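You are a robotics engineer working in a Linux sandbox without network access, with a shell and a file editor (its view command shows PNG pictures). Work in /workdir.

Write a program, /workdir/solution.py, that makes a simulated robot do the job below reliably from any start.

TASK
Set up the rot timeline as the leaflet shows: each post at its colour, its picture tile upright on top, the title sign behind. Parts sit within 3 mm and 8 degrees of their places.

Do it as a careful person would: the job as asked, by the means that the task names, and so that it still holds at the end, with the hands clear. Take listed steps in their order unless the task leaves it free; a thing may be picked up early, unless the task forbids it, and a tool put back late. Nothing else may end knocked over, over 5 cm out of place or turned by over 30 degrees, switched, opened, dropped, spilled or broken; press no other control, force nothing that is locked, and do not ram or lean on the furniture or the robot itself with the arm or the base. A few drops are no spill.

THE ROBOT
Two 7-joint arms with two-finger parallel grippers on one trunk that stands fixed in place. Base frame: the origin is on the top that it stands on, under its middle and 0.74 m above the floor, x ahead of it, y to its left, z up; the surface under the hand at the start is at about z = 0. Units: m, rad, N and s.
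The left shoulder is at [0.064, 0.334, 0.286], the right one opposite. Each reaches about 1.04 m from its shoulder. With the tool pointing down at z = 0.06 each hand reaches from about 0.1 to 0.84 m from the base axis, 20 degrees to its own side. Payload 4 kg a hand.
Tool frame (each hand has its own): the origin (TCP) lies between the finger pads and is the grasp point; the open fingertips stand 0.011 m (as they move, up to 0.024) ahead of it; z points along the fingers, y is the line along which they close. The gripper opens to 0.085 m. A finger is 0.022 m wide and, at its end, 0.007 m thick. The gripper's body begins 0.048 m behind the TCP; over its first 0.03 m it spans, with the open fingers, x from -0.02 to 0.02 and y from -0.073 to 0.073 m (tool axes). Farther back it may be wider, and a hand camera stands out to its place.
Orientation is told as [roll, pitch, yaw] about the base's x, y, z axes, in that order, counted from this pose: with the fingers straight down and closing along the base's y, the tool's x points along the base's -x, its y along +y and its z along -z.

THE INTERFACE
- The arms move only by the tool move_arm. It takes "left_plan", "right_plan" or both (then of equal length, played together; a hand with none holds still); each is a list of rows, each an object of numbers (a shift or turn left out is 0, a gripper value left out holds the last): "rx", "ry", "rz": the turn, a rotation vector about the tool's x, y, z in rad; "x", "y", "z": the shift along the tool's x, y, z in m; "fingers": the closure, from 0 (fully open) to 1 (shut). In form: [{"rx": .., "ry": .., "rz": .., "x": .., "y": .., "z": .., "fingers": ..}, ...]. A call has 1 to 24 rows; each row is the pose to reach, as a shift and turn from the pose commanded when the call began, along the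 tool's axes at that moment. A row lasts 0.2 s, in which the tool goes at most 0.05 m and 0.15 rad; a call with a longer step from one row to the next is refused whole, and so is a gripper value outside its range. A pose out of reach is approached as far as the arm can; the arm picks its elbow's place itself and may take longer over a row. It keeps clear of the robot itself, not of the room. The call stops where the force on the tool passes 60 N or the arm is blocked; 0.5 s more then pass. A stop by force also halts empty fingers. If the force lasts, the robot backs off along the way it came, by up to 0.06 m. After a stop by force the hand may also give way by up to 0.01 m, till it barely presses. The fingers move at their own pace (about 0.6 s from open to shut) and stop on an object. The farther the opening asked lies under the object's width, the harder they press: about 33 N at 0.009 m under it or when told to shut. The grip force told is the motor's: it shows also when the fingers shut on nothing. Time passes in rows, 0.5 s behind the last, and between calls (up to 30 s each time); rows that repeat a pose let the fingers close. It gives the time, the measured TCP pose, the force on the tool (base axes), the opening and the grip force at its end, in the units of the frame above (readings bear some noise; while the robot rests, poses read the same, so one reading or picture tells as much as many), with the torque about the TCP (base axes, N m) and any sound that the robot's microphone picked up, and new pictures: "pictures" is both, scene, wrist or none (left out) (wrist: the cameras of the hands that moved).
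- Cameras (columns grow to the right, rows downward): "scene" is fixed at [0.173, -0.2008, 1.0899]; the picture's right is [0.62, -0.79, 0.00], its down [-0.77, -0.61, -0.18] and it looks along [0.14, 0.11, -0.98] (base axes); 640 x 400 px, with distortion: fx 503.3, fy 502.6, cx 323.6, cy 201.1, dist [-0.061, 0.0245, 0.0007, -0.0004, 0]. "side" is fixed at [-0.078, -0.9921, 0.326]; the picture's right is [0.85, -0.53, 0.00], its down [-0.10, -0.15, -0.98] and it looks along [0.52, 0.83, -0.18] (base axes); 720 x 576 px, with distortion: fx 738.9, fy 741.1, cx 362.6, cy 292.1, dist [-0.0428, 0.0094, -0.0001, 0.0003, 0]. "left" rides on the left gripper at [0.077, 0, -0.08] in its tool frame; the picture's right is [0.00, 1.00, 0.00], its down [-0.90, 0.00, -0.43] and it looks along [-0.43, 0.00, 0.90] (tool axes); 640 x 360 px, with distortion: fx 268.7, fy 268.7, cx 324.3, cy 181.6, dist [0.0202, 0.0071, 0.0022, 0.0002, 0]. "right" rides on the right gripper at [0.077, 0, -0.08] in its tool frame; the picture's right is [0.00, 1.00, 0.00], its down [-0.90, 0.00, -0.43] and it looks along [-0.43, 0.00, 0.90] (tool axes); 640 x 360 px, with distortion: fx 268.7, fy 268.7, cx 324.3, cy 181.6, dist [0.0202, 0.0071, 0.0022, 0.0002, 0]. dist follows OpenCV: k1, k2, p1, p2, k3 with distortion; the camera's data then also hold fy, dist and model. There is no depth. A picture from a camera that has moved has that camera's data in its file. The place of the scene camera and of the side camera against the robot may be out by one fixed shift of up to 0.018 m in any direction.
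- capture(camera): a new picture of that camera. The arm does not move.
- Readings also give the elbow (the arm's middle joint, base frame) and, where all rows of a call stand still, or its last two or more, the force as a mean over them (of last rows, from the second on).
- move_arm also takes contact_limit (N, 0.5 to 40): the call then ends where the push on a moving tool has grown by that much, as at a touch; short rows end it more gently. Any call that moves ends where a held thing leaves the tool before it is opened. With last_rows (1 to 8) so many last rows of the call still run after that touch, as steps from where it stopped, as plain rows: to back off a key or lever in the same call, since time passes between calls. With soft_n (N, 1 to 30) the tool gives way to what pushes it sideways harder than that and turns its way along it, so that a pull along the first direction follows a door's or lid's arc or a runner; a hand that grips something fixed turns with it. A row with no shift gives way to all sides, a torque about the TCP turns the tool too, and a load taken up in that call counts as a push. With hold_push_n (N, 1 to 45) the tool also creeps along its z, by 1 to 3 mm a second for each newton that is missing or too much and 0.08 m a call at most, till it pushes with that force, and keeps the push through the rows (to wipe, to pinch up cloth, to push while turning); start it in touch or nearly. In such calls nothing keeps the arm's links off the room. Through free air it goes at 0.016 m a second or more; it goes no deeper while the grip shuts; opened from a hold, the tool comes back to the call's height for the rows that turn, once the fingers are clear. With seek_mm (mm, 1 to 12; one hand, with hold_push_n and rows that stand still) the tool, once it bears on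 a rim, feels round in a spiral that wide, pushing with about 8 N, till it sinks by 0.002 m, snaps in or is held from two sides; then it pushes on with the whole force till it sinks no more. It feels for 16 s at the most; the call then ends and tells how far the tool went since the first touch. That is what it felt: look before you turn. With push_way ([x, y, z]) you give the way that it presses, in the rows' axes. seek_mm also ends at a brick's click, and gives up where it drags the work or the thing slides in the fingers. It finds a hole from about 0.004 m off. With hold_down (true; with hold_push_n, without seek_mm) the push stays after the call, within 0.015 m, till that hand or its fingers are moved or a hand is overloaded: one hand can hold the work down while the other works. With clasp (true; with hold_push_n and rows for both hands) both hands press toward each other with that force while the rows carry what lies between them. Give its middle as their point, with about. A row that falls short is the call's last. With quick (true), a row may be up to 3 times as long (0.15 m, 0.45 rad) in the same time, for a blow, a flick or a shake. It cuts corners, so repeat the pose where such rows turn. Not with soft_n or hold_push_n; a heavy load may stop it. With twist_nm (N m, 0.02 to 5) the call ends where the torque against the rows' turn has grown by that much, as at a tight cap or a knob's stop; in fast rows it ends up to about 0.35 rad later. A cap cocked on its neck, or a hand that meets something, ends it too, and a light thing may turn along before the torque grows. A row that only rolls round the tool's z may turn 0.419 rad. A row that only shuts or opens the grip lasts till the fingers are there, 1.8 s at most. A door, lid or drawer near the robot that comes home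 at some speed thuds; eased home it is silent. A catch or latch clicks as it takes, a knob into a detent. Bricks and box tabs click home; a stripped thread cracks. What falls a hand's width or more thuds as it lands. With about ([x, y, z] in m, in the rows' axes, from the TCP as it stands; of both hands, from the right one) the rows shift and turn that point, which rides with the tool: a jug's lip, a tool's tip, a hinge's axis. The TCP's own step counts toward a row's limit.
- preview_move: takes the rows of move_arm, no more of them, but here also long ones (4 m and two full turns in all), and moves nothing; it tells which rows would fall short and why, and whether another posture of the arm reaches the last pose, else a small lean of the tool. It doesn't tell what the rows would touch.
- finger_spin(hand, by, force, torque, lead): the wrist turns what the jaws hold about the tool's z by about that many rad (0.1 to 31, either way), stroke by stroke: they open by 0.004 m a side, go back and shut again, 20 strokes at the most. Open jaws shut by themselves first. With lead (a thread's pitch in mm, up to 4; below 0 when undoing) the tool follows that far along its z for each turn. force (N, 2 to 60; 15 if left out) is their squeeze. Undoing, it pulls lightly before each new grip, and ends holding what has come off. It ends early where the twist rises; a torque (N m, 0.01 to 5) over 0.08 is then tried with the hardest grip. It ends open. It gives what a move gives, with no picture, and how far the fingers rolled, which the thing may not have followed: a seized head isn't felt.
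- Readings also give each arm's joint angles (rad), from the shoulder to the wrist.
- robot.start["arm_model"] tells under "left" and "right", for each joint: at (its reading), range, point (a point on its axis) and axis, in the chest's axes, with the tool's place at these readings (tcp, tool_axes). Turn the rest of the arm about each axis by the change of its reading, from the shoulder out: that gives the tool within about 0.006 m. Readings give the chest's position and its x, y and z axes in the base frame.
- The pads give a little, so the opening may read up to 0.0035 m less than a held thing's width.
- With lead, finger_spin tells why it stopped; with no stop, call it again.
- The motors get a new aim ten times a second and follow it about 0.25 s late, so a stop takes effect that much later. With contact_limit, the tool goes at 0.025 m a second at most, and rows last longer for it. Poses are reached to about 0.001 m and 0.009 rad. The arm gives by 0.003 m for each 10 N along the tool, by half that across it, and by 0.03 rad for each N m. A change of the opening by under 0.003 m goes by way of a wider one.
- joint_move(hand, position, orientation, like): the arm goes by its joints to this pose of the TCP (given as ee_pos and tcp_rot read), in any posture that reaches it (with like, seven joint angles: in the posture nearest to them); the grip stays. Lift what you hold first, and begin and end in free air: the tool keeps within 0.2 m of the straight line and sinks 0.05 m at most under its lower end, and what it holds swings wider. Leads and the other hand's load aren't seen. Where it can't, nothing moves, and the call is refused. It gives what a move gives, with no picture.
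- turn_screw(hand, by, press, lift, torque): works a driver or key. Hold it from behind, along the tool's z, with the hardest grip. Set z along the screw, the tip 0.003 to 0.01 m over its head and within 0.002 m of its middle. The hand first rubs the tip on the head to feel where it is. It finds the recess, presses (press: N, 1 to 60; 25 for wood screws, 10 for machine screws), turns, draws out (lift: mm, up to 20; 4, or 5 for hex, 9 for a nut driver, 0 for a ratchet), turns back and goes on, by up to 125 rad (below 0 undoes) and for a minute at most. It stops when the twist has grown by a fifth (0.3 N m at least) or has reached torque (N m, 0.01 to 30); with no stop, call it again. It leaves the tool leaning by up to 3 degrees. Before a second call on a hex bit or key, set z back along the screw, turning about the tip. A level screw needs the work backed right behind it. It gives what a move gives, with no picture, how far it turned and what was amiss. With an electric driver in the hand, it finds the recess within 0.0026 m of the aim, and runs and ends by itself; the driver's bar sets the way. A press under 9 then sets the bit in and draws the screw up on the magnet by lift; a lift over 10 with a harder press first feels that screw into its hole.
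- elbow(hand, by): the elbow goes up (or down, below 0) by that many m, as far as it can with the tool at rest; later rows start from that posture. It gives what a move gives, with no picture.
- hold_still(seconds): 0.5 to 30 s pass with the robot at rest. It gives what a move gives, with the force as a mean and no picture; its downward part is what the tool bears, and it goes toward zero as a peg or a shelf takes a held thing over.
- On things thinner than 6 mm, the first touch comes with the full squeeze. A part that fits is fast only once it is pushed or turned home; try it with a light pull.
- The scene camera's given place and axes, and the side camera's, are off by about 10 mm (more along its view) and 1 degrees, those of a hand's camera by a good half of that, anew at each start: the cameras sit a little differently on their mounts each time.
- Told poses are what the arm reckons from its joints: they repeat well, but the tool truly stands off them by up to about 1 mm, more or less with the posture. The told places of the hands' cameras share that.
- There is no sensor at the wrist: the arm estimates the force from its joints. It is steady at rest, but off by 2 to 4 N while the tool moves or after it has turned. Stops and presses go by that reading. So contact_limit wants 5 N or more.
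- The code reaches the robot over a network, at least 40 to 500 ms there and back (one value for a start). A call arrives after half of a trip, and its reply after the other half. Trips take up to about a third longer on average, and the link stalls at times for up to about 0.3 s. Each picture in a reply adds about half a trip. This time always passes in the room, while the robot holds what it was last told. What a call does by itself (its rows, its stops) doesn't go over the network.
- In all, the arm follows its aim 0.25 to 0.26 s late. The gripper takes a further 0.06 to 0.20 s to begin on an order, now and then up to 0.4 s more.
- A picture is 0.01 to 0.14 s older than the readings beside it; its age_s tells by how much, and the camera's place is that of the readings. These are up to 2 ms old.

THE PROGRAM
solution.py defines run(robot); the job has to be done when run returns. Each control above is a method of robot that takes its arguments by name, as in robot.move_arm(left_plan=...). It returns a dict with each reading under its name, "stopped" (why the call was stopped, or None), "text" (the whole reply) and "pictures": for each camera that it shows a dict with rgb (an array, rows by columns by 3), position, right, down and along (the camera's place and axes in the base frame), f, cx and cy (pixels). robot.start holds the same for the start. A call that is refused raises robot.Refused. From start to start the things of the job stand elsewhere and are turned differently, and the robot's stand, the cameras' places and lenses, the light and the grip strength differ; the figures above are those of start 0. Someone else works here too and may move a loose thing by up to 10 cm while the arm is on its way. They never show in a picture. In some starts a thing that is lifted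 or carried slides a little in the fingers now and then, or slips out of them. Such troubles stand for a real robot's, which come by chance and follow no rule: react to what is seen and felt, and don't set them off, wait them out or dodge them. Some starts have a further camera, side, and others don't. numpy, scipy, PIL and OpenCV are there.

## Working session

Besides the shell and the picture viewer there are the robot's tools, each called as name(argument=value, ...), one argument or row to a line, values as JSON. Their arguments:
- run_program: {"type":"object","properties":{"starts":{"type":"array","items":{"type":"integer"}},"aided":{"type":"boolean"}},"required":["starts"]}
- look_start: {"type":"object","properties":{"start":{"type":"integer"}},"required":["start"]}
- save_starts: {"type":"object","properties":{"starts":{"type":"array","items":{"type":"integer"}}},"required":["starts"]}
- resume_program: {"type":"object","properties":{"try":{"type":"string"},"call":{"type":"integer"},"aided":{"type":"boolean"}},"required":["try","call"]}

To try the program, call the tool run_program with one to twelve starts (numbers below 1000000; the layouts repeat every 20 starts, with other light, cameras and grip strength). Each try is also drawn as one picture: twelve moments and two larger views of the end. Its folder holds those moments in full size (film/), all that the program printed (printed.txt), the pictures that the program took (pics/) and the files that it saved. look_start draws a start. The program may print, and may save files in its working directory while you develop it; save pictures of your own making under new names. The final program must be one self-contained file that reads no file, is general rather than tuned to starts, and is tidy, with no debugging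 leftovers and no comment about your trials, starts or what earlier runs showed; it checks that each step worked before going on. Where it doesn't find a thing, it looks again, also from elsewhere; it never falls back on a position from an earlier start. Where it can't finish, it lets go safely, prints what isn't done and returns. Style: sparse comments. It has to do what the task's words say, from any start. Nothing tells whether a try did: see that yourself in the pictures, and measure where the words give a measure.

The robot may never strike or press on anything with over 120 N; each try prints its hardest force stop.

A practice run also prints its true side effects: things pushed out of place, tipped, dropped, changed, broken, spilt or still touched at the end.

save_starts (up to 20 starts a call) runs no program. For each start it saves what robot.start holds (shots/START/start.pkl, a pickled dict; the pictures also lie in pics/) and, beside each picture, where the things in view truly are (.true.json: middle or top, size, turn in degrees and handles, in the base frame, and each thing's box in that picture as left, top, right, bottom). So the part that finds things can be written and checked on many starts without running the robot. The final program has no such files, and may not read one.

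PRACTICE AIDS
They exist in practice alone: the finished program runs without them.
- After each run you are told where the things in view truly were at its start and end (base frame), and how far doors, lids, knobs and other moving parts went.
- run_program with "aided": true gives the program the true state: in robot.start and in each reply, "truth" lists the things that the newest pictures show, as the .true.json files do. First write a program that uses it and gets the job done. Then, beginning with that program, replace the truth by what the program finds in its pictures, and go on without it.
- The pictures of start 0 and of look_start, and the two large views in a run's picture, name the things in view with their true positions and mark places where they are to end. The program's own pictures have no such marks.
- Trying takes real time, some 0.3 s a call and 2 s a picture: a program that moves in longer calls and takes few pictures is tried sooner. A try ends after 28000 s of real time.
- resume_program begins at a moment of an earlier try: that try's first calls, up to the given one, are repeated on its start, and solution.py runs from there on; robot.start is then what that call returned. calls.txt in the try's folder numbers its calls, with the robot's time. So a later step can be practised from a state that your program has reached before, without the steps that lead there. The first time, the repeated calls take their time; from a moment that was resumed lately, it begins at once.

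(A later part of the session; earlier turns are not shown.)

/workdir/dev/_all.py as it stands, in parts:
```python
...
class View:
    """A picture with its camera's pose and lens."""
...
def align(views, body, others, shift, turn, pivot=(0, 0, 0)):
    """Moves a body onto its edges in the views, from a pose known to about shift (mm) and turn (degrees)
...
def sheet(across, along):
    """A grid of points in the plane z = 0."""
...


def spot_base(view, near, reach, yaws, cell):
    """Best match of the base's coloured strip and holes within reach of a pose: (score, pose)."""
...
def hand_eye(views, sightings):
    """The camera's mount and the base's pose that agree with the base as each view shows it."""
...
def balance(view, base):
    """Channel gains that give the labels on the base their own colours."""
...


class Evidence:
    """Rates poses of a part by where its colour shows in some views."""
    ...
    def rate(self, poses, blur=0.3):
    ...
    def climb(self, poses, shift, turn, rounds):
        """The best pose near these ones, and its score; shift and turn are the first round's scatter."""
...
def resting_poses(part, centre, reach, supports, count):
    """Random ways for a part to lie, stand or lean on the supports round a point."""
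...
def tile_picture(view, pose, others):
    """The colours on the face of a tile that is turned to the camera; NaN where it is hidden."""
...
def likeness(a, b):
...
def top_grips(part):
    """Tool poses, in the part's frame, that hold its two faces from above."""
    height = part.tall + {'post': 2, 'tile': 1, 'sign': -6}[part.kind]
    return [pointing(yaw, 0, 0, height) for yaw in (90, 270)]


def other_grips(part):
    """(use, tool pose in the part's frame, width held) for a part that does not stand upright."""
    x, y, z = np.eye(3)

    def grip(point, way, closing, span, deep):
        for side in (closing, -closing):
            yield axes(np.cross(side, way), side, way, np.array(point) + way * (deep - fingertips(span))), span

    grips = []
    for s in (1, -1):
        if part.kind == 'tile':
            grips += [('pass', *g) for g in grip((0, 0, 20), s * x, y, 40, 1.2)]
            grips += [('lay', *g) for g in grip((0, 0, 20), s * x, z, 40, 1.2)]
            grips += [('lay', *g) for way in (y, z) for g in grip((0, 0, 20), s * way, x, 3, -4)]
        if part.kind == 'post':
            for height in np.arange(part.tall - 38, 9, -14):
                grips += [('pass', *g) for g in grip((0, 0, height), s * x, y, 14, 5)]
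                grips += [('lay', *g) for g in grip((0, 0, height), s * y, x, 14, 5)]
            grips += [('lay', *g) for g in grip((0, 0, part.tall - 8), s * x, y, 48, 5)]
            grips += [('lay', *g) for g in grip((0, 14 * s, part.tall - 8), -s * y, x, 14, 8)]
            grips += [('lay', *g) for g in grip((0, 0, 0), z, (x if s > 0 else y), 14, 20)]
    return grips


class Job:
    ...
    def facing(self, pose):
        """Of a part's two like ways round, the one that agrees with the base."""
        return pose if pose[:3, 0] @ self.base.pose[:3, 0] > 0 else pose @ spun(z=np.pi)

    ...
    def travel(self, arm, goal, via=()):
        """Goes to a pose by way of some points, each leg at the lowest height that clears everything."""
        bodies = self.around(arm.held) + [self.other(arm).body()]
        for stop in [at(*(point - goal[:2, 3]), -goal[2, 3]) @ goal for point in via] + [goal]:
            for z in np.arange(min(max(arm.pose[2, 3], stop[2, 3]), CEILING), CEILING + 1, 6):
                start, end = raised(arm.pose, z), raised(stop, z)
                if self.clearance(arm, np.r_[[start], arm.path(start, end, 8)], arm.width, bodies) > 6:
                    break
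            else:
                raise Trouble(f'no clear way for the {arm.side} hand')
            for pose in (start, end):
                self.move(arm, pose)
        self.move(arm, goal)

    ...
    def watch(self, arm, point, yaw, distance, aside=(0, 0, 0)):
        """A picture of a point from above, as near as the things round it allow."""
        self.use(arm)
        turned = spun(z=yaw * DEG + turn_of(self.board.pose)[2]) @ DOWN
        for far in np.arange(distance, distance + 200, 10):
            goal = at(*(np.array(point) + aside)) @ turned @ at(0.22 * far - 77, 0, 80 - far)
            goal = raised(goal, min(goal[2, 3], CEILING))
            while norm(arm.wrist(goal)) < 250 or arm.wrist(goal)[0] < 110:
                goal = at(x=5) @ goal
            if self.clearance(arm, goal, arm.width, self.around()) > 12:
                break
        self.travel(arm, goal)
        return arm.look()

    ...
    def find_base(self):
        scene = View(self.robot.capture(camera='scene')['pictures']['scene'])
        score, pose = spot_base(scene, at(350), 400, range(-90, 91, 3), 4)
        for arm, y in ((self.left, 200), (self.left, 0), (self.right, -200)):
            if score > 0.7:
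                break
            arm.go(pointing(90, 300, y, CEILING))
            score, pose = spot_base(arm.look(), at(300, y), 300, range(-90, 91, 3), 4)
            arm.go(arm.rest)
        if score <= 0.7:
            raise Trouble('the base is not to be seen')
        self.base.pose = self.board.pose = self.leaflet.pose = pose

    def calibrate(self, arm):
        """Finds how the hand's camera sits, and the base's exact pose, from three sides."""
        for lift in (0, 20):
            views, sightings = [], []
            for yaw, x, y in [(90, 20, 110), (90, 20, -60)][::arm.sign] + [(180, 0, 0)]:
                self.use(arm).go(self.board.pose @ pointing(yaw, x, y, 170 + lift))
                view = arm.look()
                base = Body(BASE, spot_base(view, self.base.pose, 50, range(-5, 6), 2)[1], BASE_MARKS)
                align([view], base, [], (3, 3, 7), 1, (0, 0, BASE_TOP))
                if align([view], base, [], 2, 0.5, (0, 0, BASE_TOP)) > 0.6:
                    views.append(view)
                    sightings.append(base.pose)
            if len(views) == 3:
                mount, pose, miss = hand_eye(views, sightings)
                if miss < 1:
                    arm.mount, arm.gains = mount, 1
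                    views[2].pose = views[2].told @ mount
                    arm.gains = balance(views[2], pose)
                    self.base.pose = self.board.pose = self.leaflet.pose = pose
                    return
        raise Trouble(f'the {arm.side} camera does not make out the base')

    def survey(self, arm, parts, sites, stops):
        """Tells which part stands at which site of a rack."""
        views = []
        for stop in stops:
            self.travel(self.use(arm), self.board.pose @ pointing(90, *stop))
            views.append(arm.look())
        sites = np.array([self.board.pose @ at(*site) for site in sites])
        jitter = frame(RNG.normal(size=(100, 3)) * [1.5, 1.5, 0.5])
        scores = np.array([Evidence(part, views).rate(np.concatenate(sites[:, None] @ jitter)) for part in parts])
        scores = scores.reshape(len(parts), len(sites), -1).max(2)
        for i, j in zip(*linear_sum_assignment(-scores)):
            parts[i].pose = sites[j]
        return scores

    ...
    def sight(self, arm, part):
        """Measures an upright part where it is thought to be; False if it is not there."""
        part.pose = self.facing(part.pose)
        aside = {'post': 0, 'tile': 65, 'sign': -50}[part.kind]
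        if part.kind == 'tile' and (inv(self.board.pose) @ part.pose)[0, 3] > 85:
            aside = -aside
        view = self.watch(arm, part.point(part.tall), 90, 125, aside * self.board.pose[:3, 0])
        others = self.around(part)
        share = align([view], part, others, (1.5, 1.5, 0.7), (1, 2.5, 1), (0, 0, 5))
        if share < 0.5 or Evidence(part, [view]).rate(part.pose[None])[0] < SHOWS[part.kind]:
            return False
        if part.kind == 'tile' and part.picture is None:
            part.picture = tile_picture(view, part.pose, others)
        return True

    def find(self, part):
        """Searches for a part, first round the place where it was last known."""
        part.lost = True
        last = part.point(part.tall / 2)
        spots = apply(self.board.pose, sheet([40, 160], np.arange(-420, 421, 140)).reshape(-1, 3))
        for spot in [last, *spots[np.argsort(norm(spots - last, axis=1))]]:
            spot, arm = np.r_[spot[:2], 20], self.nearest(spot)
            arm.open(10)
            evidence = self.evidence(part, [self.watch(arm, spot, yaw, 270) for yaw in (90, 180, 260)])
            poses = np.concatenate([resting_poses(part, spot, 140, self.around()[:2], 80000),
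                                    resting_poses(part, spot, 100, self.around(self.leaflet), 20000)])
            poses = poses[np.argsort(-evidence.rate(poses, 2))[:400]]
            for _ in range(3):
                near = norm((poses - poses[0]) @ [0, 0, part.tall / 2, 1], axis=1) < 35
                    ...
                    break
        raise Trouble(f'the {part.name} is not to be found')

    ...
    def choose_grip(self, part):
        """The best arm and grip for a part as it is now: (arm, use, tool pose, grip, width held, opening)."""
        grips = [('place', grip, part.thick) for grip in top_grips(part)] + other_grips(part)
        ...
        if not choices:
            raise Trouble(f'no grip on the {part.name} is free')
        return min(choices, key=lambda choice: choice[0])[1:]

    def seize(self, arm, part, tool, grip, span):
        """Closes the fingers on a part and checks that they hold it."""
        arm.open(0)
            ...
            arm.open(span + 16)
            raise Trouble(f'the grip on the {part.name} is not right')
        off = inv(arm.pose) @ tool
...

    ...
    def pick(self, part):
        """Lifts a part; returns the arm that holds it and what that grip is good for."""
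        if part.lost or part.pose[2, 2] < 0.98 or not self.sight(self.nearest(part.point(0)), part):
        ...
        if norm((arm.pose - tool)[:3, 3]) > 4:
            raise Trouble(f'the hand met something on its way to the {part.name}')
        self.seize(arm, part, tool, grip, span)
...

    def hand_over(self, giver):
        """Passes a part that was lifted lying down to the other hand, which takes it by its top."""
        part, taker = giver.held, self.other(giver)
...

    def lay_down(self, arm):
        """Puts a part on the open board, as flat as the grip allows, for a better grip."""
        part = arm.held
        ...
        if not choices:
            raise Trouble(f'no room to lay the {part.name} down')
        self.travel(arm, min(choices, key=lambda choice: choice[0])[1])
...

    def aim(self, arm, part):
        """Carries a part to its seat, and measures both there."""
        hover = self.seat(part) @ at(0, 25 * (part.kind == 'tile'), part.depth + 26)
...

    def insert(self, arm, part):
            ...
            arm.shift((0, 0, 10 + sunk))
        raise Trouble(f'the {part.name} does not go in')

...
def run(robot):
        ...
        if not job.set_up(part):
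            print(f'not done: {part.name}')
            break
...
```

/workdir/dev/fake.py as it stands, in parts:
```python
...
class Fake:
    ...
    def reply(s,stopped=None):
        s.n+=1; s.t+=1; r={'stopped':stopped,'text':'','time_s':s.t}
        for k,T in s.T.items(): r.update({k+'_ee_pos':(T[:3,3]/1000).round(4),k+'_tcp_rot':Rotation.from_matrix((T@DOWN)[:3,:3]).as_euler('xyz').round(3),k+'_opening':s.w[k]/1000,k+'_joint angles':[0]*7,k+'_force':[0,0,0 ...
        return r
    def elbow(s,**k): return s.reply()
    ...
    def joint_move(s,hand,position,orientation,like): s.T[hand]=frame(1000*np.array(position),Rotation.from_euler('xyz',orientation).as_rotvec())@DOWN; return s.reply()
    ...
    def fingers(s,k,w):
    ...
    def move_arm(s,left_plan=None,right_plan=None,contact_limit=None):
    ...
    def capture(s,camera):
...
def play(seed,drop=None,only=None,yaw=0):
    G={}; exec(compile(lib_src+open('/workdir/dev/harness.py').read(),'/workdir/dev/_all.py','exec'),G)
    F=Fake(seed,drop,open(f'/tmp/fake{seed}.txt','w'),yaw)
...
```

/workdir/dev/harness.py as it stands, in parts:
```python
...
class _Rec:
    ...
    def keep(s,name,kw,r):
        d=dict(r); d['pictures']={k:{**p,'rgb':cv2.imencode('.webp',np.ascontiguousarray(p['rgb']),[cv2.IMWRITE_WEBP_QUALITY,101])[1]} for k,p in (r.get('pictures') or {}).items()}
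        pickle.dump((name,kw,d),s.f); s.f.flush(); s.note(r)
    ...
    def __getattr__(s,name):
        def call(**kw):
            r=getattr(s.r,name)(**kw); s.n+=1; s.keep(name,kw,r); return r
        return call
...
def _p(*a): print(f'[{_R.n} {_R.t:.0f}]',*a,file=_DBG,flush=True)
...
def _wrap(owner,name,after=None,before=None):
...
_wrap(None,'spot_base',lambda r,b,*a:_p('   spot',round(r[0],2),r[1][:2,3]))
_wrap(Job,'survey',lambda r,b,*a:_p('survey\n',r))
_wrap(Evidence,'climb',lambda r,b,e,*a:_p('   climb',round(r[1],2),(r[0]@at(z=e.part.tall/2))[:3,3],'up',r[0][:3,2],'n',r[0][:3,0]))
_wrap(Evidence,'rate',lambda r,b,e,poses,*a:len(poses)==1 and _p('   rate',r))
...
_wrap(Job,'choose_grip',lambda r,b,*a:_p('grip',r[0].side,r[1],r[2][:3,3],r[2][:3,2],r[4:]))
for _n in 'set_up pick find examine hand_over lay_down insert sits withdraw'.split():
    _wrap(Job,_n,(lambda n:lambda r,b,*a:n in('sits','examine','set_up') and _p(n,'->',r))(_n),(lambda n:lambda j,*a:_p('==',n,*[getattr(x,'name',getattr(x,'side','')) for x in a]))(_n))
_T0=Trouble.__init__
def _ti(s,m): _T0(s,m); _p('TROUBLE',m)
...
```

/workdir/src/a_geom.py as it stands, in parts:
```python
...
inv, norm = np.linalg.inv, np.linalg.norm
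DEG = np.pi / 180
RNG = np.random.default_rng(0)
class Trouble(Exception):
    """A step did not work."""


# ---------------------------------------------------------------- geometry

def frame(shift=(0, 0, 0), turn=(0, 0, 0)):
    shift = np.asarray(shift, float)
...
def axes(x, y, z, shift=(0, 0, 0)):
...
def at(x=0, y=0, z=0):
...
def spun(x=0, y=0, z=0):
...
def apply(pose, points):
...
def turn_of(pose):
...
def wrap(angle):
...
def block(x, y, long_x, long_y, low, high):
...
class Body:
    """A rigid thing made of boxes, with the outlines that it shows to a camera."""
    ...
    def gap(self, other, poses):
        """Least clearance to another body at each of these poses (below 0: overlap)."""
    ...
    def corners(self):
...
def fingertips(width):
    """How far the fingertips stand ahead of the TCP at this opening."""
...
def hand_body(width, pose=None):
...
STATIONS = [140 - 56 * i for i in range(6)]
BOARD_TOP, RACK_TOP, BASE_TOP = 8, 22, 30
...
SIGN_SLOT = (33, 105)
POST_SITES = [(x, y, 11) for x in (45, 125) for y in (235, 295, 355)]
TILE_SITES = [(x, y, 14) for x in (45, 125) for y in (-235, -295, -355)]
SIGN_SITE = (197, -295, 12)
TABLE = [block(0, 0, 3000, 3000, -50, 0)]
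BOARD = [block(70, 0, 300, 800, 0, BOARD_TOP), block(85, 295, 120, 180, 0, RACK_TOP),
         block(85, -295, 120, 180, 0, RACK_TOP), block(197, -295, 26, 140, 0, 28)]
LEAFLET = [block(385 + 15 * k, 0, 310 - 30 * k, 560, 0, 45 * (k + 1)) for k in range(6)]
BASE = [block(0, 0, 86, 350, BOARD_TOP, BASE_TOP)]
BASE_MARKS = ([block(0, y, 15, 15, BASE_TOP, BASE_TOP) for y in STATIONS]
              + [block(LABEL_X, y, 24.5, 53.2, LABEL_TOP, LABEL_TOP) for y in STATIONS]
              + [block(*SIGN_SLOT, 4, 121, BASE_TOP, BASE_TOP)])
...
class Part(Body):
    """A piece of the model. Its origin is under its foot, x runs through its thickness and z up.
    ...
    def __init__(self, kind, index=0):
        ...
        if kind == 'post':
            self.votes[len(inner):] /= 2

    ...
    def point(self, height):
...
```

```bash
cd /workdir && cat > src/c_arm.py <<'E'


# ---------------------------------------------------------------- arms

DOWN = spun(y=np.pi)
CEILING = 245


def pointing(yaw, x, y, z):
    return at(x, y, z) @ spun(z=yaw * DEG) @ DOWN


def raised(pose, z):
    return at(z=z - pose[2, 3]) @ pose


class Arm:
    def __init__(self, robot, side):
        self.robot, self.side, self.sign = robot, side, 1 if side == 'left' else -1
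        self.shoulder = np.array([60, 330 * self.sign, 286])
        self.rest = self.mirrored(90, 290, 570, 220)
        self.mount, self.gains = np.eye(4), 1
        self.held = self.grip = self.span = None
        self.read(robot.start)

    def mirrored(self, yaw, x, y, z):
        """A pose given for the left hand, as this hand would take it."""
        return pointing(yaw * self.sign, x, y * self.sign, z)

    def read(self, reply):
        turn = Rotation.from_euler('xyz', reply[self.side + '_tcp_rot']).as_rotvec()
        self.pose = frame(1000 * np.array(reply[self.side + '_ee_pos']), turn) @ DOWN
        self.width = 1000 * reply[self.side + '_opening']
        self.joints = reply[self.side + '_joint angles']
        self.elbow = 1000 * np.array(reply[self.side + '_elbow']) - self.shoulder
        if self.held:
            part = self.held
            part.pose = self.pose @ self.grip
            if self.width < 0.6 * self.span or 'left the tool' in (reply['stopped'] or ''):
                self.held, part.lost = None, True
                raise Trouble(f'the {part.name} slipped out')
        return reply

    def body(self):
        return hand_body(self.width, self.pose)

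    def look(self):
        picture = self.robot.capture(camera=self.side)['pictures'][self.side]
        return View(picture, self.mount, self.body(), self.gains)

    def wrist(self, pose):
        return (pose @ at(z=-309.5))[:3, 3] - self.shoulder

    def attitude(self, pose):
        """The tool's lean from straight down, its yaw, and how far that turns the last joint from its middle."""
        axis = np.cross([0, 0, -1], pose[:3, 2])
        lean = axis / (norm(axis) + 1e-9) * np.arctan2(norm(axis), -pose[2, 2])
        middle = np.pi + np.arctan2(*self.wrist(pose)[1::-1])
        twist = wrap(turn_of(frame(turn=-lean) @ pose @ DOWN)[2] - middle)
        return lean, middle + twist, twist

    def strain(self, pose):
        return abs(self.attitude(pose)[2] + 0.8 * self.sign)

    def reaches(self, pose, spare=0):
        wrist = self.wrist(pose)
        return (245 + spare < norm(wrist) < 700 and wrist[0] > 70 + 3 * spare
                and abs(self.attitude(pose)[2]) < (150 - spare) * DEG)

    def path(self, start, goal, step):
        (lean, yaw, _), (last_lean, last_yaw, _) = self.attitude(start), self.attitude(goal)
        swing = wrap(last_yaw - yaw) if abs(wrap(last_yaw - yaw)) < 0.3 else last_yaw - yaw
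        way = goal[:3, 3] - start[:3, 3]
        count = int(max(norm(way) / step, (norm(last_lean - lean) + abs(swing)) / 0.13)) + 1
        t = np.arange(1, count + 1)[:, None] / count
        return (frame(start[:3, 3] + t * way, lean + t * (last_lean - lean))
                @ frame(0 * t * way, (yaw + t * swing) * [0, 0, 1]) @ DOWN)

    def play(self, rows, **options):
        return self.read(self.robot.move_arm(**{self.side + '_plan': rows}, **options))['stopped']

    def go(self, goal, step=35, touch=None, turning=True):
        """Moves straight to a pose. With touch (N) it ends at a contact, and tells whether there was one."""
        options = {'contact_limit': touch} if touch else {}
        for _ in range(6):
            steps = inv(self.pose) @ self.path(self.pose, goal, step)
            rows = np.c_[steps[:, :3, 3] / 1000, turn_of(steps) * turning][:24].tolist()
            stopped = self.play([dict(zip(('x', 'y', 'z', 'rx', 'ry', 'rz'), row)) for row in rows], **options)
            if stopped and touch:
                return True
            if stopped:
                raise Trouble(f'the {self.side} arm was stopped: {stopped}')
            if len(steps) <= 24:
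                return False

    def move(self, goal):
        for _ in range(4):
            off = inv(self.pose) @ goal
            if norm(off[:3, 3]) < 2.5 and norm(turn_of(off)) < 0.04:
                return
            self.go(goal)
            self.raise_elbow()
        raise Trouble(f'the {self.side} arm falls short')

    def shift(self, way, step=20, touch=None):
        return self.go(at(*way) @ self.pose, step, touch, turning=False)

    def open(self, width):
        self.play([{'fingers': 1 - min(width, 85) / 85}])

    def raise_elbow(self):
        aside = np.cross(self.wrist(self.pose), [0, 0, 1])
        if abs(self.elbow @ aside) > 130 * norm(aside):
            self.read(self.robot.elbow(hand=self.side, by=0.3))

    def wound_up(self):
        return abs(self.joints[0]) > 2.3 or abs(self.joints[2]) > 1.6

    def unfold(self):
        """Brings the arm into its elbow-up posture, out on its own side."""
        x, y, z = self.pose[:3, 3]
        self.shift((min(330 - x, 0), 0, np.clip(z, 220, 280) - z), 35)
        place = np.array([310, 330 * self.sign, 220])
        self.shift(place - self.pose[:3, 3], 35)
        self.read(self.robot.elbow(hand=self.side, by=0.3))
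        self.read(self.robot.joint_move(hand=self.side, position=(place / 1000).tolist(),
                                        orientation=[0, 0, self.sign * np.pi / 2], like=[0, 0, 0, 2.2, 0, 0.94, np.pi / 2]))
        self.go(self.rest)
E
cat > src/d_job.py <<'E'


# ---------------------------------------------------------------- the job

LANE = 110
NUDGES = [(0, 0), (0, 0.8), (0, -0.8), (0.8, 0), (-0.8, 0), (0.8, 0.8), (-0.8, -0.8), (-0.8, 0.8), (0.8, -0.8),
          (0, 1.7), (0, -1.7), (1.7, 0), (-1.7, 0), (0, 2.6), (0, -2.6)]
SHOWS = {'post': 0.3, 'tile': 0.15, 'sign': 0.3}


def top_grips(part):
    """Tool poses, in the part's frame, that hold its two faces from above."""
    height = part.tall + {'post': 2, 'tile': 1, 'sign': -6}[part.kind]
    return [pointing(yaw, 0, 0, height) for yaw in (90, 270)]


def other_grips(part):
    """(use, tool pose in the part's frame, width held) for a part that does not stand upright."""
    x, y, z = np.eye(3)

    def grip(point, way, closing, span, deep):
        for side in (closing, -closing):
            yield axes(np.cross(side, way), side, way, np.array(point) + way * (deep - fingertips(span))), span

    grips = []
    for s in (1, -1):
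        if part.kind == 'tile':
            grips += [('pass', *g) for g in grip((0, 0, 20), s * x, y, 40, 1.2)]
            grips += [('lay', *g) for g in grip((0, 0, 20), s * x, z, 40, 1.2)]
            grips += [('lay', *g) for way in (y, z) for g in grip((0, 0, 20), s * way, x, 3, -4)]
        if part.kind == 'post':
            for height in np.arange(part.tall - 38, 9, -14):
                grips += [('pass', *g) for g in grip((0, 0, height), s * x, y, 14, 5)]
                grips += [('lay', *g) for g in grip((0, 0, height), s * y, x, 14, 5)]
            grips += [('lay', *g) for g in grip((0, 0, part.tall - 8), s * x, y, 48, 5)]
            grips += [('lay', *g) for g in grip((0, 14 * s, part.tall - 8), -s * y, x, 14, 8)]
            grips += [('lay', *g) for g in grip((0, 0, 0), z, (x if s > 0 else y), 14, 20)]
    return grips


class Job:
    def __init__(self, robot):
        self.robot = robot
        self.left, self.right = self.arms = Arm(robot, 'left'), Arm(robot, 'right')
        self.active = self.right
        self.posts = [Part('post', i) for i in range(6)]
        self.tiles = [Part('tile', i) for i in range(6)]
        self.sign = Part('sign')
        self.parts = self.posts + self.tiles + [self.sign]
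        self.base, self.board, self.leaflet = Body(BASE, None, BASE_MARKS), Body(TABLE + BOARD), Body(LEAFLET)
        self.fixtures = [self.board, self.base, self.leaflet, Body(MAST, at())]

    # -------- what is where

    def known(self, left_out=None):
        return [p for p in self.parts if p.pose is not None and not p.lost and p is not left_out]

    def around(self, left_out=None):
        return [body for body in self.fixtures if body is not left_out] + self.known(left_out)

    def on_board(self, pose):
        return (inv(self.board.pose) @ pose)[:3, 3]

    def seat(self, part):
        if part.kind == 'post':
            return self.base.pose @ at(0, STATIONS[part.index], BASE_TOP - part.depth)
        if part.kind == 'sign':
            return self.base.pose @ at(*SIGN_SLOT, BASE_TOP - part.depth)
        post = self.posts[part.index]
        return self.facing(post.pose) @ at(z=post.tall - part.depth)

    def facing(self, pose):
        """Of a part's two like ways round, the one that agrees with the base."""
        return pose if pose[:3, 0] @ self.base.pose[:3, 0] > 0 else pose @ spun(z=np.pi)

    def sits(self, part):
        middle = at(z=part.tall / 2)
        off = inv(self.seat(part) @ middle) @ self.facing(part.pose) @ middle
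        return not part.lost and norm(off[:3, 3]) < 2.6 and norm(turn_of(off)) < 7 * DEG

    def evidence(self, part, views):
        label = Body([BASE_MARKS[6 + part.index]], self.base.pose)
        twins = [p for p in self.known(part) if p.index == part.index or (p is self.sign and part.index == 5)]
        return Evidence(part, views, [label] + twins)

    # -------- moving clear of things

    def other(self, arm):
        return self.right if arm is self.left else self.left

    def clearance(self, arm, poses, width, bodies):
        hand = hand_body(width)
        gaps = [hand.gap(body, poses).min() for body in bodies]
        if arm.held:
            gaps += [arm.held.gap(body, poses @ arm.grip).min() for body in bodies]
        return min(gaps)

    def leg(self, arm, start, end):
        """The two poses raised to the lowest height at which the way between them is clear, or None."""
        bodies = self.around(arm.held) + [self.other(arm).body()]
        for z in [*np.arange(max(start[2, 3], end[2, 3]), CEILING, 6), CEILING]:
            ends = raised(start, z), raised(end, z)
            if self.clearance(arm, np.r_[ends[:1], arm.path(*ends, 8)], arm.width, bodies) > 6:
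                return ends

    def travel(self, arm, goal, via=()):
        """Goes to a pose by way of some points on the board, or along the lane if that way is not clear."""
        for points in (via, [(LANE, self.on_board(pose)[1]) for pose in (arm.pose, goal)]):
            stops = [at(*((self.board.pose @ at(*point))[:3, 3] - goal[:3, 3])) @ goal for point in points] + [goal]
            route = [arm.pose]
            for stop in stops:
                route += self.leg(arm, route[-1], stop) or ()
            if len(route) == 2 * len(stops) + 1:
                for pose in route[1:] + [goal]:
                    arm.move(pose)
                return
        raise Trouble(f'no clear way for the {arm.side} hand')

    def park(self, arm):
        if norm((arm.pose - arm.rest)[:3, 3]) > 20:
            self.travel(arm, arm.rest)
        if arm.wound_up():
            arm.unfold()

    def use(self, arm):
        self.park(self.other(arm))
        if arm.wound_up() and not arm.held:
            self.park(arm)
        self.active = arm
        return arm

    def arm_for(self, point):
        across = self.on_board(at(*point))[1]
        return self.active if abs(across) < 180 else self.left if across > 0 else self.right

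    def watch(self, arm, point, yaw, distance, aside=(0, 0)):
        """A picture of a point from above, as near as the things round it allow."""
        self.use(arm)
        x, y, z = self.on_board(at(*point)) + [*aside, 0]
        wish = self.board.pose @ pointing(yaw * arm.sign, x, y, z) @ at(0.22 * distance - 77, 0, 80 - distance)
        wish = raised(wish, min(wish[2, 3], CEILING))
        retreat = self.board.pose @ at(LANE, self.on_board(wish)[1], CEILING)
        for share in np.linspace(0, 1, 26):
            goal = at(*(share * (retreat - wish)[:3, 3])) @ wish
            twist = arm.attitude(goal)[2]
            goal = goal @ spun(z=twist - np.clip(twist, -2.3, 2.3))
            column = np.array([raised(goal, z) for z in np.linspace(goal[2, 3], CEILING, 6)])
            if arm.reaches(goal, 10) and self.clearance(arm, column, arm.width, self.around()) > 10:
                break
        self.travel(arm, goal)
        return arm.look()

    # -------- getting to know the table

    def place_kit(self, pose):
        self.base.pose = self.board.pose = self.leaflet.pose = pose

    def find_base(self):
        scene = View(self.robot.capture(camera='scene')['pictures']['scene'])
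        score, pose = spot_base(scene, at(350), 400, range(-90, 91, 3), 4)
        for arm, y in ((self.left, 200), (self.left, 0), (self.right, 200)):
            if score > 0.6:
                break
            arm.go(arm.mirrored(180, 300, y, CEILING))
            score, pose = spot_base(arm.look(), at(300, y * arm.sign), 300, range(-90, 91, 3), 4)
            arm.go(arm.rest)
        if score <= 0.6:
            raise Trouble('the base is not to be seen')
        self.place_kit(pose)

    def calibrate(self, arm):
        """Finds how the hand's camera sits, and the base's exact pose, from three sides."""
        for height in (170, 190, 210):
            views, sightings = [], []
            for yaw, x, y in ((90, 20, 110), (90, 20, -60), (180, 0, 0)):
                self.use(arm).move(self.board.pose @ arm.mirrored(yaw, x, y, height))
                view = arm.look()
                base = Body(BASE, spot_base(view, self.base.pose, 50, range(-5, 6), 2)[1], BASE_MARKS)
                align([view], base, [], (3, 3, 7), 1, (0, 0, BASE_TOP))
                if align([view], base, [], 2, 0.5, (0, 0, BASE_TOP)) > 0.6:
                    views.append(view)
                    sightings.append(base.pose)
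            if len(views) == 3:
                mount, pose, miss = hand_eye(views, sightings)
                if miss < 1:
                    views[2].pose = views[2].told @ mount
                    arm.mount, arm.gains = mount, arm.gains * balance(views[2], pose)
                    return self.place_kit(pose)
        raise Trouble(f'the {arm.side} camera does not make out the base')

    def survey(self, arm, parts, sites, stops):
        """Tells which part stands at which site of a rack."""
        views = []
        for stop in stops:
            self.travel(self.use(arm), self.board.pose @ arm.mirrored(90, *stop))
            views.append(arm.look())
        sites = np.array([self.board.pose @ at(*site) for site in sites])
        poses = np.concatenate(sites[:, None] @ frame(RNG.normal(size=(60, 3)) * [1, 1, 0.5]))
        scores = np.array([[Evidence(part, [view]).rate(poses) for view in views] for part in parts])
        scores = scores.reshape(len(parts), len(views), len(sites), -1).max((1, 3))
        for i, j in zip(*linear_sum_assignment(-scores)):
            parts[i].pose = sites[j]

    def begin(self):
        for arm in (self.right, self.left):
            arm.unfold()
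            arm.open(18)
        self.find_base()
        self.calibrate(self.right)
        self.sign.pose = self.board.pose @ at(*SIGN_SITE)
        self.survey(self.right, self.tiles, TILE_SITES, [(120, 290, 130), (120, 350, 130), (45, 350, 130), (45, 290, 130)])
        self.calibrate(self.left)
        self.survey(self.left, self.posts, POST_SITES, [(85, 300, 200), (85, 380, 200)])

    # -------- looking at a part

    def turn_upright(self, part, views):
        """Of the four ways that a tile can be turned in its plane, takes the one that its picture shows."""
        others = self.around(part)
        views = [v for v in views if abs(apply(inv(part.pose), v.pose[None, :3, 3])[0, 0]) > 30]
        if part.picture is None:
            if views and part.pose[2, 2] > 0.98:
                part.picture = tile_picture(views[0], part.pose, others)
            return
        turns = [part.pose @ at(z=20) @ spun(x=k * np.pi / 2) @ at(z=-20) for k in range(4)]
        part.pose = max(turns, key=lambda t: sum(likeness(part.picture, tile_picture(v, t, others)) for v in views))

    def sight(self, part):
        """Measures an upright part where it is thought to be; False if it is not there."""
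        before = part.pose = self.facing(part.pose)
        aside = {'post': 0, 'tile': 65, 'sign': -50}[part.kind]
        if part.kind == 'tile' and self.on_board(part.pose)[0] > 85:
            aside = -aside
        view = self.watch(self.arm_for(part.point(0)), part.point(part.tall), 90, 125, (aside, 0))
        share = align([view], part, self.around(part), (1.5, 1.5, 1), (1, 2.5, 1), (0, 0, 5))
        if share < 0.55 or Evidence(part, [view]).rate(part.pose[None])[0] < SHOWS[part.kind]:
            part.pose = before
            return False
        if part.kind == 'tile':
            self.turn_upright(part, [view])
        return True

    def examine(self, part, pose):
        """Measures a part in any attitude from four sides; False if it is not there."""
        part.pose = pose
        middle = part.point(part.tall / 2)
        arm, others, pivot = self.arm_for(middle), self.around(part), (0, 0, part.tall / 2)
        views = [self.watch(arm, middle, yaw, 160, aside) for yaw, aside in
                 ((180, (0, 60)), (180, (0, -60)), (90, (-60, 0)), (90, (60, 0)))]
        part.pose, score = self.evidence(part, views).climb(pose[None], 5, 20, 9)
        align(views, part, others, 2, 4, pivot)
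        if align(views, part, others, 1, 2, pivot) < 0.5 or score < SHOWS[part.kind]:
            return False
        if part.kind == 'tile':
            self.turn_upright(part, views)
        part.lost = False
        return True

    def find(self, part):
        """Searches for a part, first round the place where it was last known."""
        part.lost = True
        last = part.pose
        spots = apply(self.board.pose, sheet([70], np.arange(-400, 401, 160)).reshape(-1, 3))
        spots = [part.point(part.tall / 2), *spots[np.argsort(norm(spots - last[:3, 3], axis=1))]]
        for spot in spots:
            spot = np.r_[spot[:2], 20]
            arm = self.use(self.arm_for(spot))
            arm.open(10)
            evidence = self.evidence(part, [self.watch(arm, spot, yaw, 290) for yaw in (90, 270, 180)])
            poses = np.concatenate([resting_poses(part, spot, 150, self.fixtures[:2], 100000),
                                    resting_poses(part, spot, 100, self.fixtures[:2] + self.known(), 20000)])
            poses = poses[np.argsort(-evidence.rate(poses, 2))[:600]]
            finds = []
            while len(poses) and len(finds) < 5:
                near = norm((poses - poses[0]) @ [0, 0, part.tall / 2, 1], axis=1) < 30
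                finds.append(evidence.climb(poses[near][:60], 4, 10, 6))
                poses = poses[~near]
            for pose, score in sorted(finds, key=lambda find: -find[1])[:2]:
                if score > SHOWS[part.kind] and self.examine(part, pose):
                    return
        part.pose = last
        raise Missing(f'the {part.name} is not to be found')

    def locate(self, part):
        if part.lost or part.pose[2, 2] < 0.98 or not self.sight(part):
            self.find(part)

    # -------- handling

    def choose_grip(self, part):
        """The best arm and grip for a part as it is now: (arm, use, tool pose, grip, width held, opening)."""
        grips = [('place', grip, part.thick) for grip in top_grips(part)] + other_grips(part)
        choices = []
        for (use, grip, span), arm in itertools.product(grips, self.arms):
            swings = [(a, 0) for a in (20, -20, 40, -40) if use == 'lay']
            for swing, lean in [(0, lean) for lean in (0, 0.6, 1.3, 2.4)] + swings:
                tips = at(z=fingertips(span) - 3)
                turned = grip @ tips @ spun(y=swing * DEG) @ inv(tips) @ at(z=-abs(swing) / 8)
                tool = at(*part.point(0)) @ spun(y=lean * DEG) @ at(*-part.point(0)) @ part.pose @ turned
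                slant = norm(arm.attitude(tool)[0]) / DEG
                if slant > 55 or not arm.reaches(tool):
                    continue
                for spare in (16, 8):
                    way_in = tool @ frame(np.arange(0, -41, -10)[:, None] * [0, 0, 1])
                    ground = self.clearance(arm, way_in, span + spare, self.fixtures)
                    room = self.clearance(arm, way_in, span + spare, self.known(part))
                    cost = ({'place': 0, 'pass': 60, 'lay': 150}[use] + slant + abs(swing) + 2 * lean
                            + 30 * (arm is not self.active) + 5 * arm.strain(tool) + abs(spare - 16 + 8 * (span == 40))
                            + 4 * max(0, 4 - room) + 20 * max(0, -ground))
                    if room > 0.5 and ground > -2:
                        choices.append((cost, arm, use, tool, inv(turned), span, span + spare))
        if not choices:
            raise Trouble(f'no grip on the {part.name} is free')
        return min(choices, key=lambda choice: choice[0])[1:]

    def seize(self, arm, part, tool, grip, span):
        """Closes the fingers on a part and checks that they hold it."""
        arm.open(0)
        if abs(arm.width - span) > 1 + span / 10:
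            arm.open(span + 16)
            raise Trouble(f'the grip on the {part.name} is not right')
        off = inv(arm.pose) @ tool
        arm.held, arm.span = part, span
        arm.grip = frame(off[:3, 3] * [1, 0, 1], turn_of(off) * [0, 1, 0]) @ grip

    def let_go(self, arm, spare=12, back=40):
        arm.held = None
        arm.open(arm.span + spare)
        arm.shift(-back * arm.pose[:3, 2])

    def pick(self, part):
        """Lifts a part; returns the arm that holds it and what that grip is good for."""
        arm, use, tool, grip, span, opening = self.choose_grip(part)
        self.use(arm).open(opening)
        self.travel(arm, tool @ at(z=-40))
        if span == 40:
            arm.go(tool @ at(z=-10), 4, touch=10)
            arm.go(tool @ at(z=-5), 3, touch=10)
            arm.go(tool @ at(z=6), 1, touch=5, turning=False)
        elif not arm.go(tool @ at(z=-3), 4, touch=10):
            arm.go(tool, 3, touch=10)
        if norm((arm.pose - tool)[:3, 3]) > 4:
            raise Trouble(f'the hand met something on its way to the {part.name}')
        if span == 40:
            tool = tool @ at(z=(inv(tool) @ arm.pose)[2, 3])
        self.seize(arm, part, tool, grip, span)
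        arm.shift((0, 0, 24), 8)
        return arm, use

    def hand_over(self, giver):
        """Passes a part that was lifted lying down to the other hand, which takes it by its top."""
        part, taker = giver.held, self.other(giver)
        across = np.array([0, -giver.sign, 0])
        way, up = (across - [0, 0, 1]) / 2 ** 0.5, (across + [0, 0, 1]) / 2 ** 0.5
        own = inv(giver.grip)[:3, 2] * [1, 1, 0]
        own /= norm(own)
        pose = (self.board.pose @ axes(way, up, np.cross(way, up), (LANE + 20, 0, 120))
                @ inv(axes(own, (0, 0, 1), np.cross(own, (0, 0, 1)), (0, 0, part.tall))))
        self.travel(giver, pose @ inv(giver.grip))
        grip = min(top_grips(part), key=lambda g: abs(taker.attitude(part.pose @ g)[2]))
        tool = part.pose @ grip
        taker.open(part.thick + 16)
        self.travel(taker, tool @ at(z=-60))
        giver.open(0)
        if taker.go(tool @ at(z=-4), 4, touch=8) or taker.go(tool, 3, touch=8):
            raise Trouble(f'the hands met while passing the {part.name}')
        self.seize(taker, part, tool, inv(grip), part.thick)
        self.let_go(giver, 14, 60)
        return self.use(taker)

    def lay_down(self, arm):
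        """Puts a part on the open board, as flat as the grip allows, for a better grip."""
        part = arm.held
        tool_way, face = inv(arm.grip)[:3, 2], np.array([1.0, 0, 0])
        face *= 1 if face @ tool_way > 0 else -1
        apart = np.arccos(np.clip(face @ tool_way, -1, 1))
        axis = np.cross(tool_way, face)
        down = Rotation.from_rotvec(axis / (norm(axis) + 1e-9) * min(apart, 40 * DEG)).apply(tool_way)
        tilted = frame(turn=Rotation.align_vectors([[0, 0, -1]], [down])[0].as_rotvec()) @ at(z=-part.tall / 2)
        choices = []
        for yaw, y in itertools.product(range(0, 360, 30), (0, 80, -80)):
            pose = self.board.pose @ at(LANE + 15, y) @ spun(z=yaw * DEG) @ tilted
            pose = at(z=BOARD_TOP + 12 - apply(pose, part.corners())[..., 2].min()) @ pose
            tool = pose @ inv(arm.grip)
            if arm.reaches(tool) and self.clearance(arm, tool, arm.width, self.around(part)) > 4:
                choices.append((abs(y) / 100 + abs(pose[0, 2]) + arm.strain(tool) / 10, tool))
        if not choices:
            raise Trouble(f'no room to lay the {part.name} down')
        self.travel(arm, min(choices, key=lambda choice: choice[0])[1])
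        arm.shift((0, 0, -18), 1.5, touch=5)
        self.let_go(arm, 30)
        part.lost = True

    def aim(self, arm, part):
        """Carries a part to its seat, and measures both there."""
        hover = self.seat(part) @ at(z=part.depth + 26)
        arm.grip = min((arm.grip, arm.grip @ spun(z=np.pi)), key=lambda grip: arm.strain(hover @ inv(grip)))
        hover = hover @ inv(arm.grip) @ at(x=-40 * (part.kind == 'tile'))
        here, there = self.on_board(arm.pose)[1], self.on_board(hover)[1]
        lane = 85 if abs(here) > 200 and part is not self.sign else LANE
        self.travel(arm, hover, [(lane, here), (LANE, there)] if abs(here - there) > 60 else ())
        view = arm.look()
        slide = 4 if part.kind == 'post' else 0.3
        align([view], part, [], (0.5, 0.4, slide), (0.25, 0.3, 0.2), (0, 0, part.tall - 10))
        arm.grip = inv(arm.pose) @ part.pose
        if part.kind == 'tile':
            holder = self.posts[part.index]
            shift, turn, pivot = (1, 1, 0.5), (0.3, 0.3, 1.5), (0, 0, holder.tall)
        else:
            holder = self.base
            shift, turn, pivot = (1.5, 1.5, 0.6), (0.1, 0.1, 0.3), (0, there, BASE_TOP)
        before = holder.pose
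        if align([view], holder, self.around(holder), shift, turn, pivot) < 0.55:
            holder.pose = before

    def lower(self, arm, rim):
        """Lowers the held part until it touches; tells how far its foot then is under the rim."""
        part = arm.held
        for height, step in ((8, 4), (4, 4), (-part.depth - 4, 1.5)):
            if arm.go(rim @ at(z=height) @ inv(arm.grip), step, touch=6, turning=height > 0):
                break
        return rim[2, 3] - part.pose[2, 3]

    def insert(self, arm, part):
        self.aim(arm, part)
        rim = self.seat(part) @ at(z=part.depth)
        rim = frame(rim[:3, 3], turn_of(rim) * [0, 0, 1])
        self.travel(arm, rim @ at(z=15) @ inv(arm.grip))
        for attempt, (x, y) in enumerate(NUDGES):
            sunk = self.lower(arm, rim @ at(x, y))
            if sunk > 3.5:
                if sunk < part.depth - 1.5:
                    arm.shift((0, 0, sunk - part.depth - 3), 1.5, touch=10)
                return self.let_go(arm)
            arm.shift((0, 0, 12 + 8 * (attempt == 0)))
            if attempt == 0:
                # A touch beside the opening tells how far the part has slid in the fingers.
                arm.shift(-4.5 * rim[:3, 0])
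                arm.shift((0, 0, -24), 1.5, touch=7)
                arm.grip = inv(arm.pose) @ raised(part.pose, rim[2, 3])
                arm.shift((0, 0, 12))
        raise Trouble(f'the {part.name} does not go in')

    def set_up(self, part):
        for _ in range(10):
            try:
                self.locate(part)
                if self.sits(part):
                    return True
                arm, use = self.pick(part)
                if use == 'lay':
                    self.lay_down(arm)
                else:
                    self.insert(self.hand_over(arm) if use == 'pass' else arm, part)
            except Trouble as trouble:
                print(trouble)
                self.withdraw()
                if isinstance(trouble, Missing):
                    break
        return False

    def withdraw(self):
        for arm in sorted(self.arms, key=lambda arm: arm.held is not None):
            if arm.held:
                arm.shift((0, 0, 20))
                self.lay_down(self.use(arm))
            elif arm.pose[2, 3] < 190:
                arm.shift(-40 * arm.pose[:3, 2])


def run(robot):
    job = Job(robot)
    job.begin()
    for part in job.parts:
        if not job.set_up(part):
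            print(f'not done: {part.name}')
            break
    for arm in job.arms:
        job.park(arm)
E
python3 - <<'E'
p='/workdir/src/a_geom.py'; s=open(p).read()
s=s.replace('''    """A step did not work."""
''','''    """A step did not work."""


class Missing(Trouble):
    """A search found nothing."""
''')
s=s.replace("BOARD = [block(70","MAST = [block(50, 0, 90, 90, 0, 900)]\nBOARD = [block(70")
s=s.replace("self.votes[len(inner):] /= 2","self.votes[len(inner):] *= 0.7")
open(p,'w').write(s)
p='/workdir/dev/harness.py'; s=open(p).read()
s=s.replace("_wrap(Job,'survey',lambda r,b,*a:_p('survey\\n',r))","_wrap(None,'linear_sum_assignment',lambda r,b,a:_p('survey',r[1],'\\n',-a))")
s=s.replace("'set_up pick find examine hand_over lay_down insert sits withdraw'","'set_up pick sight find examine hand_over lay_down insert withdraw'").replace("n in('sits','examine','set_up')","n in('sight','examine','set_up')")
s=s.replace("_T0=Trouble.__init__","_wrap(Job,'lower',lambda r,b,*a:_p('sunk',round(r,1)))\n_wrap(Job,'sits',lambda r,b,j,p:_p('sits',r,(inv(j.seat(p))@j.facing(p.pose)@at(z=p.tall/2))[:3,3]-[0,0,p.tall/2]))\n_T0=Trouble.__init__")
s=s.replace("""r=getattr(s.r,name)(**kw); s.n+=1;""","""if s.n>_MAXCALLS: raise SystemError('dev call limit')
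            if name in('elbow','joint_move'): _p('      ',name,kw['hand'])
            r=getattr(s.r,name)(**kw); s.n+=1;""").replace("_R=None\n","_R=None; _MAXCALLS=700\n")
open(p,'w').write(s)
p='/workdir/dev/fake.py'; s=open(p).read()
s=s.replace("k+'_force':[0,0,0]}","k+'_force':[0,0,0],k+'_elbow':[.06,.33 if k=='left' else -.33,.7]}")
open(p,'w').write(s)
E
(python3 dev/fake.py 1 & python3 dev/fake.py 2 "{'green post':[120],'red tile':[200],'blue post':[300],'yellow tile':[60]}"; wait); grep -E "TROUBLE|FAKE|survey" /tmp/fake[12].txt
```

```text
cpu 60 calls 369 time 317
seed 1 [240. -10.] bad [] hits []
the green post slipped out
no grip on the green post is free
no grip on the green post is free
no grip on the green post is free
no grip on the green post is free
no grip on the green post is free
no grip on the green post is free
no grip on the green post is free
no grip on the green post is free
no grip on the green post is free
not done: green post
cpu 61 calls 161 time 110
seed 2 [290. -60.] bad ['green post', 'yellow post', 'orange post', 'red post', 'purple post', 'blue post', 'green tile', 'yellow tile', 'orange tile', 'red tile', 'purple tile', 'blue tile', 'title sign'] hits []
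/tmp/fake1.txt:[29 21] survey [4 0 5 1 3 2] 
/tmp/fake1.txt:[42 29] survey [1 0 2 3 5 4] 
/tmp/fake2.txt:[29 21] survey [4 0 5 1 3 2] 
/tmp/fake2.txt:[42 29] survey [1 0 2 3 5 4] 
/tmp/fake2.txt:FAKE fell green post [ 39.41 272.65  46.2 ] [0. 0. 1.]
/tmp/fake2.txt:[55 41] TROUBLE the green post slipped out
/tmp/fake2.txt:[133 90] TROUBLE no grip on the green post is free
/tmp/fake2.txt:[137 93] TROUBLE no grip on the green post is free
/tmp/fake2.txt:[140 95] TROUBLE no grip on the green post is free
/tmp/fake2.txt:[143 97] TROUBLE no grip on the green post is free
/tmp/fake2.txt:[146 99] TROUBLE no grip on the green post is free
/tmp/fake2.txt:[149 101] TROUBLE no grip on the green post is free
/tmp/fake2.txt:[152 103] TROUBLE no grip on the green post is free
/tmp/fake2.txt:[155 105] TROUBLE no grip on the green post is free
/tmp/fake2.txt:[158 107] TROUBLE no grip on the green post is free
```

```bash
cd /workdir && sed -n '/slipped/,/no grip/p' /tmp/fake2.txt | grep -v "      go\|      open" | cut -c1-150 | head -50
```

```text
[55 41] TROUBLE the green post slipped out
[55 41] == withdraw
[56 42] == find green post
[65 48]    climb 0.7 [334.42 218.41  60.92] up [-0.58 -0.37 -0.72] n [-0.71  0.67  0.23]
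[65 48]    climb 0.56 [331.78 211.86  63.  ] up [ 0.45  0.33 -0.83] n [-0.18  0.94  0.28]
[65 48]    climb 0.45 [323.37 206.94  41.84] up [ 0.69 -0.01  0.72] n [ 0.71 -0.15 -0.69]
[65 48] == examine green post 
[75 54]    climb 0.7 [332.25 215.54  54.63] up [-0.47 -0.49 -0.73] n [-0.72  0.69 -0.  ]
[75 54]    align green post q 0.40 [-0.81 -7.42 -2.77] [10.6  -4.95  3.77] true d=[ -0.94   0.23 -15.51] yaw None tilt None
[75 54]    align green post q 0.39 [-0.   -0.07 -0.06] [ 0.09 -0.02  0.04] true d=[ -0.94   0.21 -15.61] yaw None tilt None
[75 54] examine -> False
[75 54] == examine green post 
[85 60]    climb 0.69 [329.24 212.28  62.93] up [ 0.64  0.67 -0.37] n [-0.74  0.67 -0.06]
[85 60]    align green post q 0.47 [0.22 0.58 0.2 ] [-19.37   0.24   2.65] true d=[  0.09  -0.09 -17.18] yaw None tilt None
[85 60]    align green post q 0.49 [-0.01  0.19  0.06] [-0.7   0.06 -0.23] true d=[  0.04  -0.14 -17.37] yaw None tilt None
[85 60] examine -> False
[94 66]    climb 0.68 [335.26 218.28  65.49] up [-0.54 -0.21 -0.81] n [ 0.71 -0.63 -0.31]
[94 66]    climb 0.58 [327.68 204.89  78.55] up [ 0.45 -0.    0.89] n [ 0.7  -0.62 -0.36]
[94 66] == examine green post 
[104 72]    climb 0.71 [332.06 215.41  54.2 ] up [-0.47 -0.48 -0.74] n [ 0.72 -0.7  -0.01]
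[104 72]    align green post q 0.41 [ 0.75  7.55 -3.36] [-11.42   5.3    4.02] true d=[ -0.91   0.23 -15.55] yaw None tilt None
[104 72]    align green post q 0.41 [-0.02  0.08 -0.09] [-0.12  0.01 -0.03] true d=[ -0.9    0.19 -15.66] yaw None tilt None
[104 72] examine -> False
[104 72] == examine green post 
[114 78]    climb 0.64 [323.99 207.2   62.42] up [0.45 0.48 0.76] n [ 0.72 -0.69  0.01]
[114 78]    align green post q 0.50 [ 0.01  7.11 -6.76] [13.19 -0.3   0.63] true d=[ 4.66  4.87 -6.46] yaw None tilt None
[114 78]    align green post q 0.48 [-0.08  0.29  0.06] [ 1.03  0.19 -0.01] true d=[ 4.53  4.61 -6.37] yaw None tilt None
[114 78] examine -> False
[123 84]    climb 0.44 [327.47 209.06  43.38] up [0.04 0.08 1.  ] n [ 0.75 -0.67  0.03]
[123 84]    climb 0.44 [311.55 190.64  36.25] up [0.57 0.68 0.46] n [-0.75  0.66 -0.05]
[123 84]    climb 0.3 [352.48 243.72 105.85] up [0.53 0.57 0.63] n [-0.11  0.78 -0.62]
[123 84]    climb 0.33 [341.34 221.18  63.36] up [-0.04 -0.58 -0.81] n [-0.27  0.79 -0.56]
[123 84] == examine green post 
[133 90]    climb 0.73 [330.81 211.47  49.32] up [-0.09  0.08  0.99] n [ 0.72 -0.69  0.12]
[133 90]    align green post q 0.97 [-2.18 -0.11 -2.26] [-0.49  6.69  1.02] true d=[ 0.04 -0.06 -0.61] yaw None tilt None
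[133 90]    align green post q 0.96 [-0.01  0.   -0.01] [0.   0.02 0.  ] true d=[ 0.05 -0.07 -0.61] yaw None tilt None
[133 90] examine -> True
[133 90] sits False [ 39.34 132.7    6.81]
[133 90] == pick green post
[133 90] TROUBLE no grip on the green post is free
```

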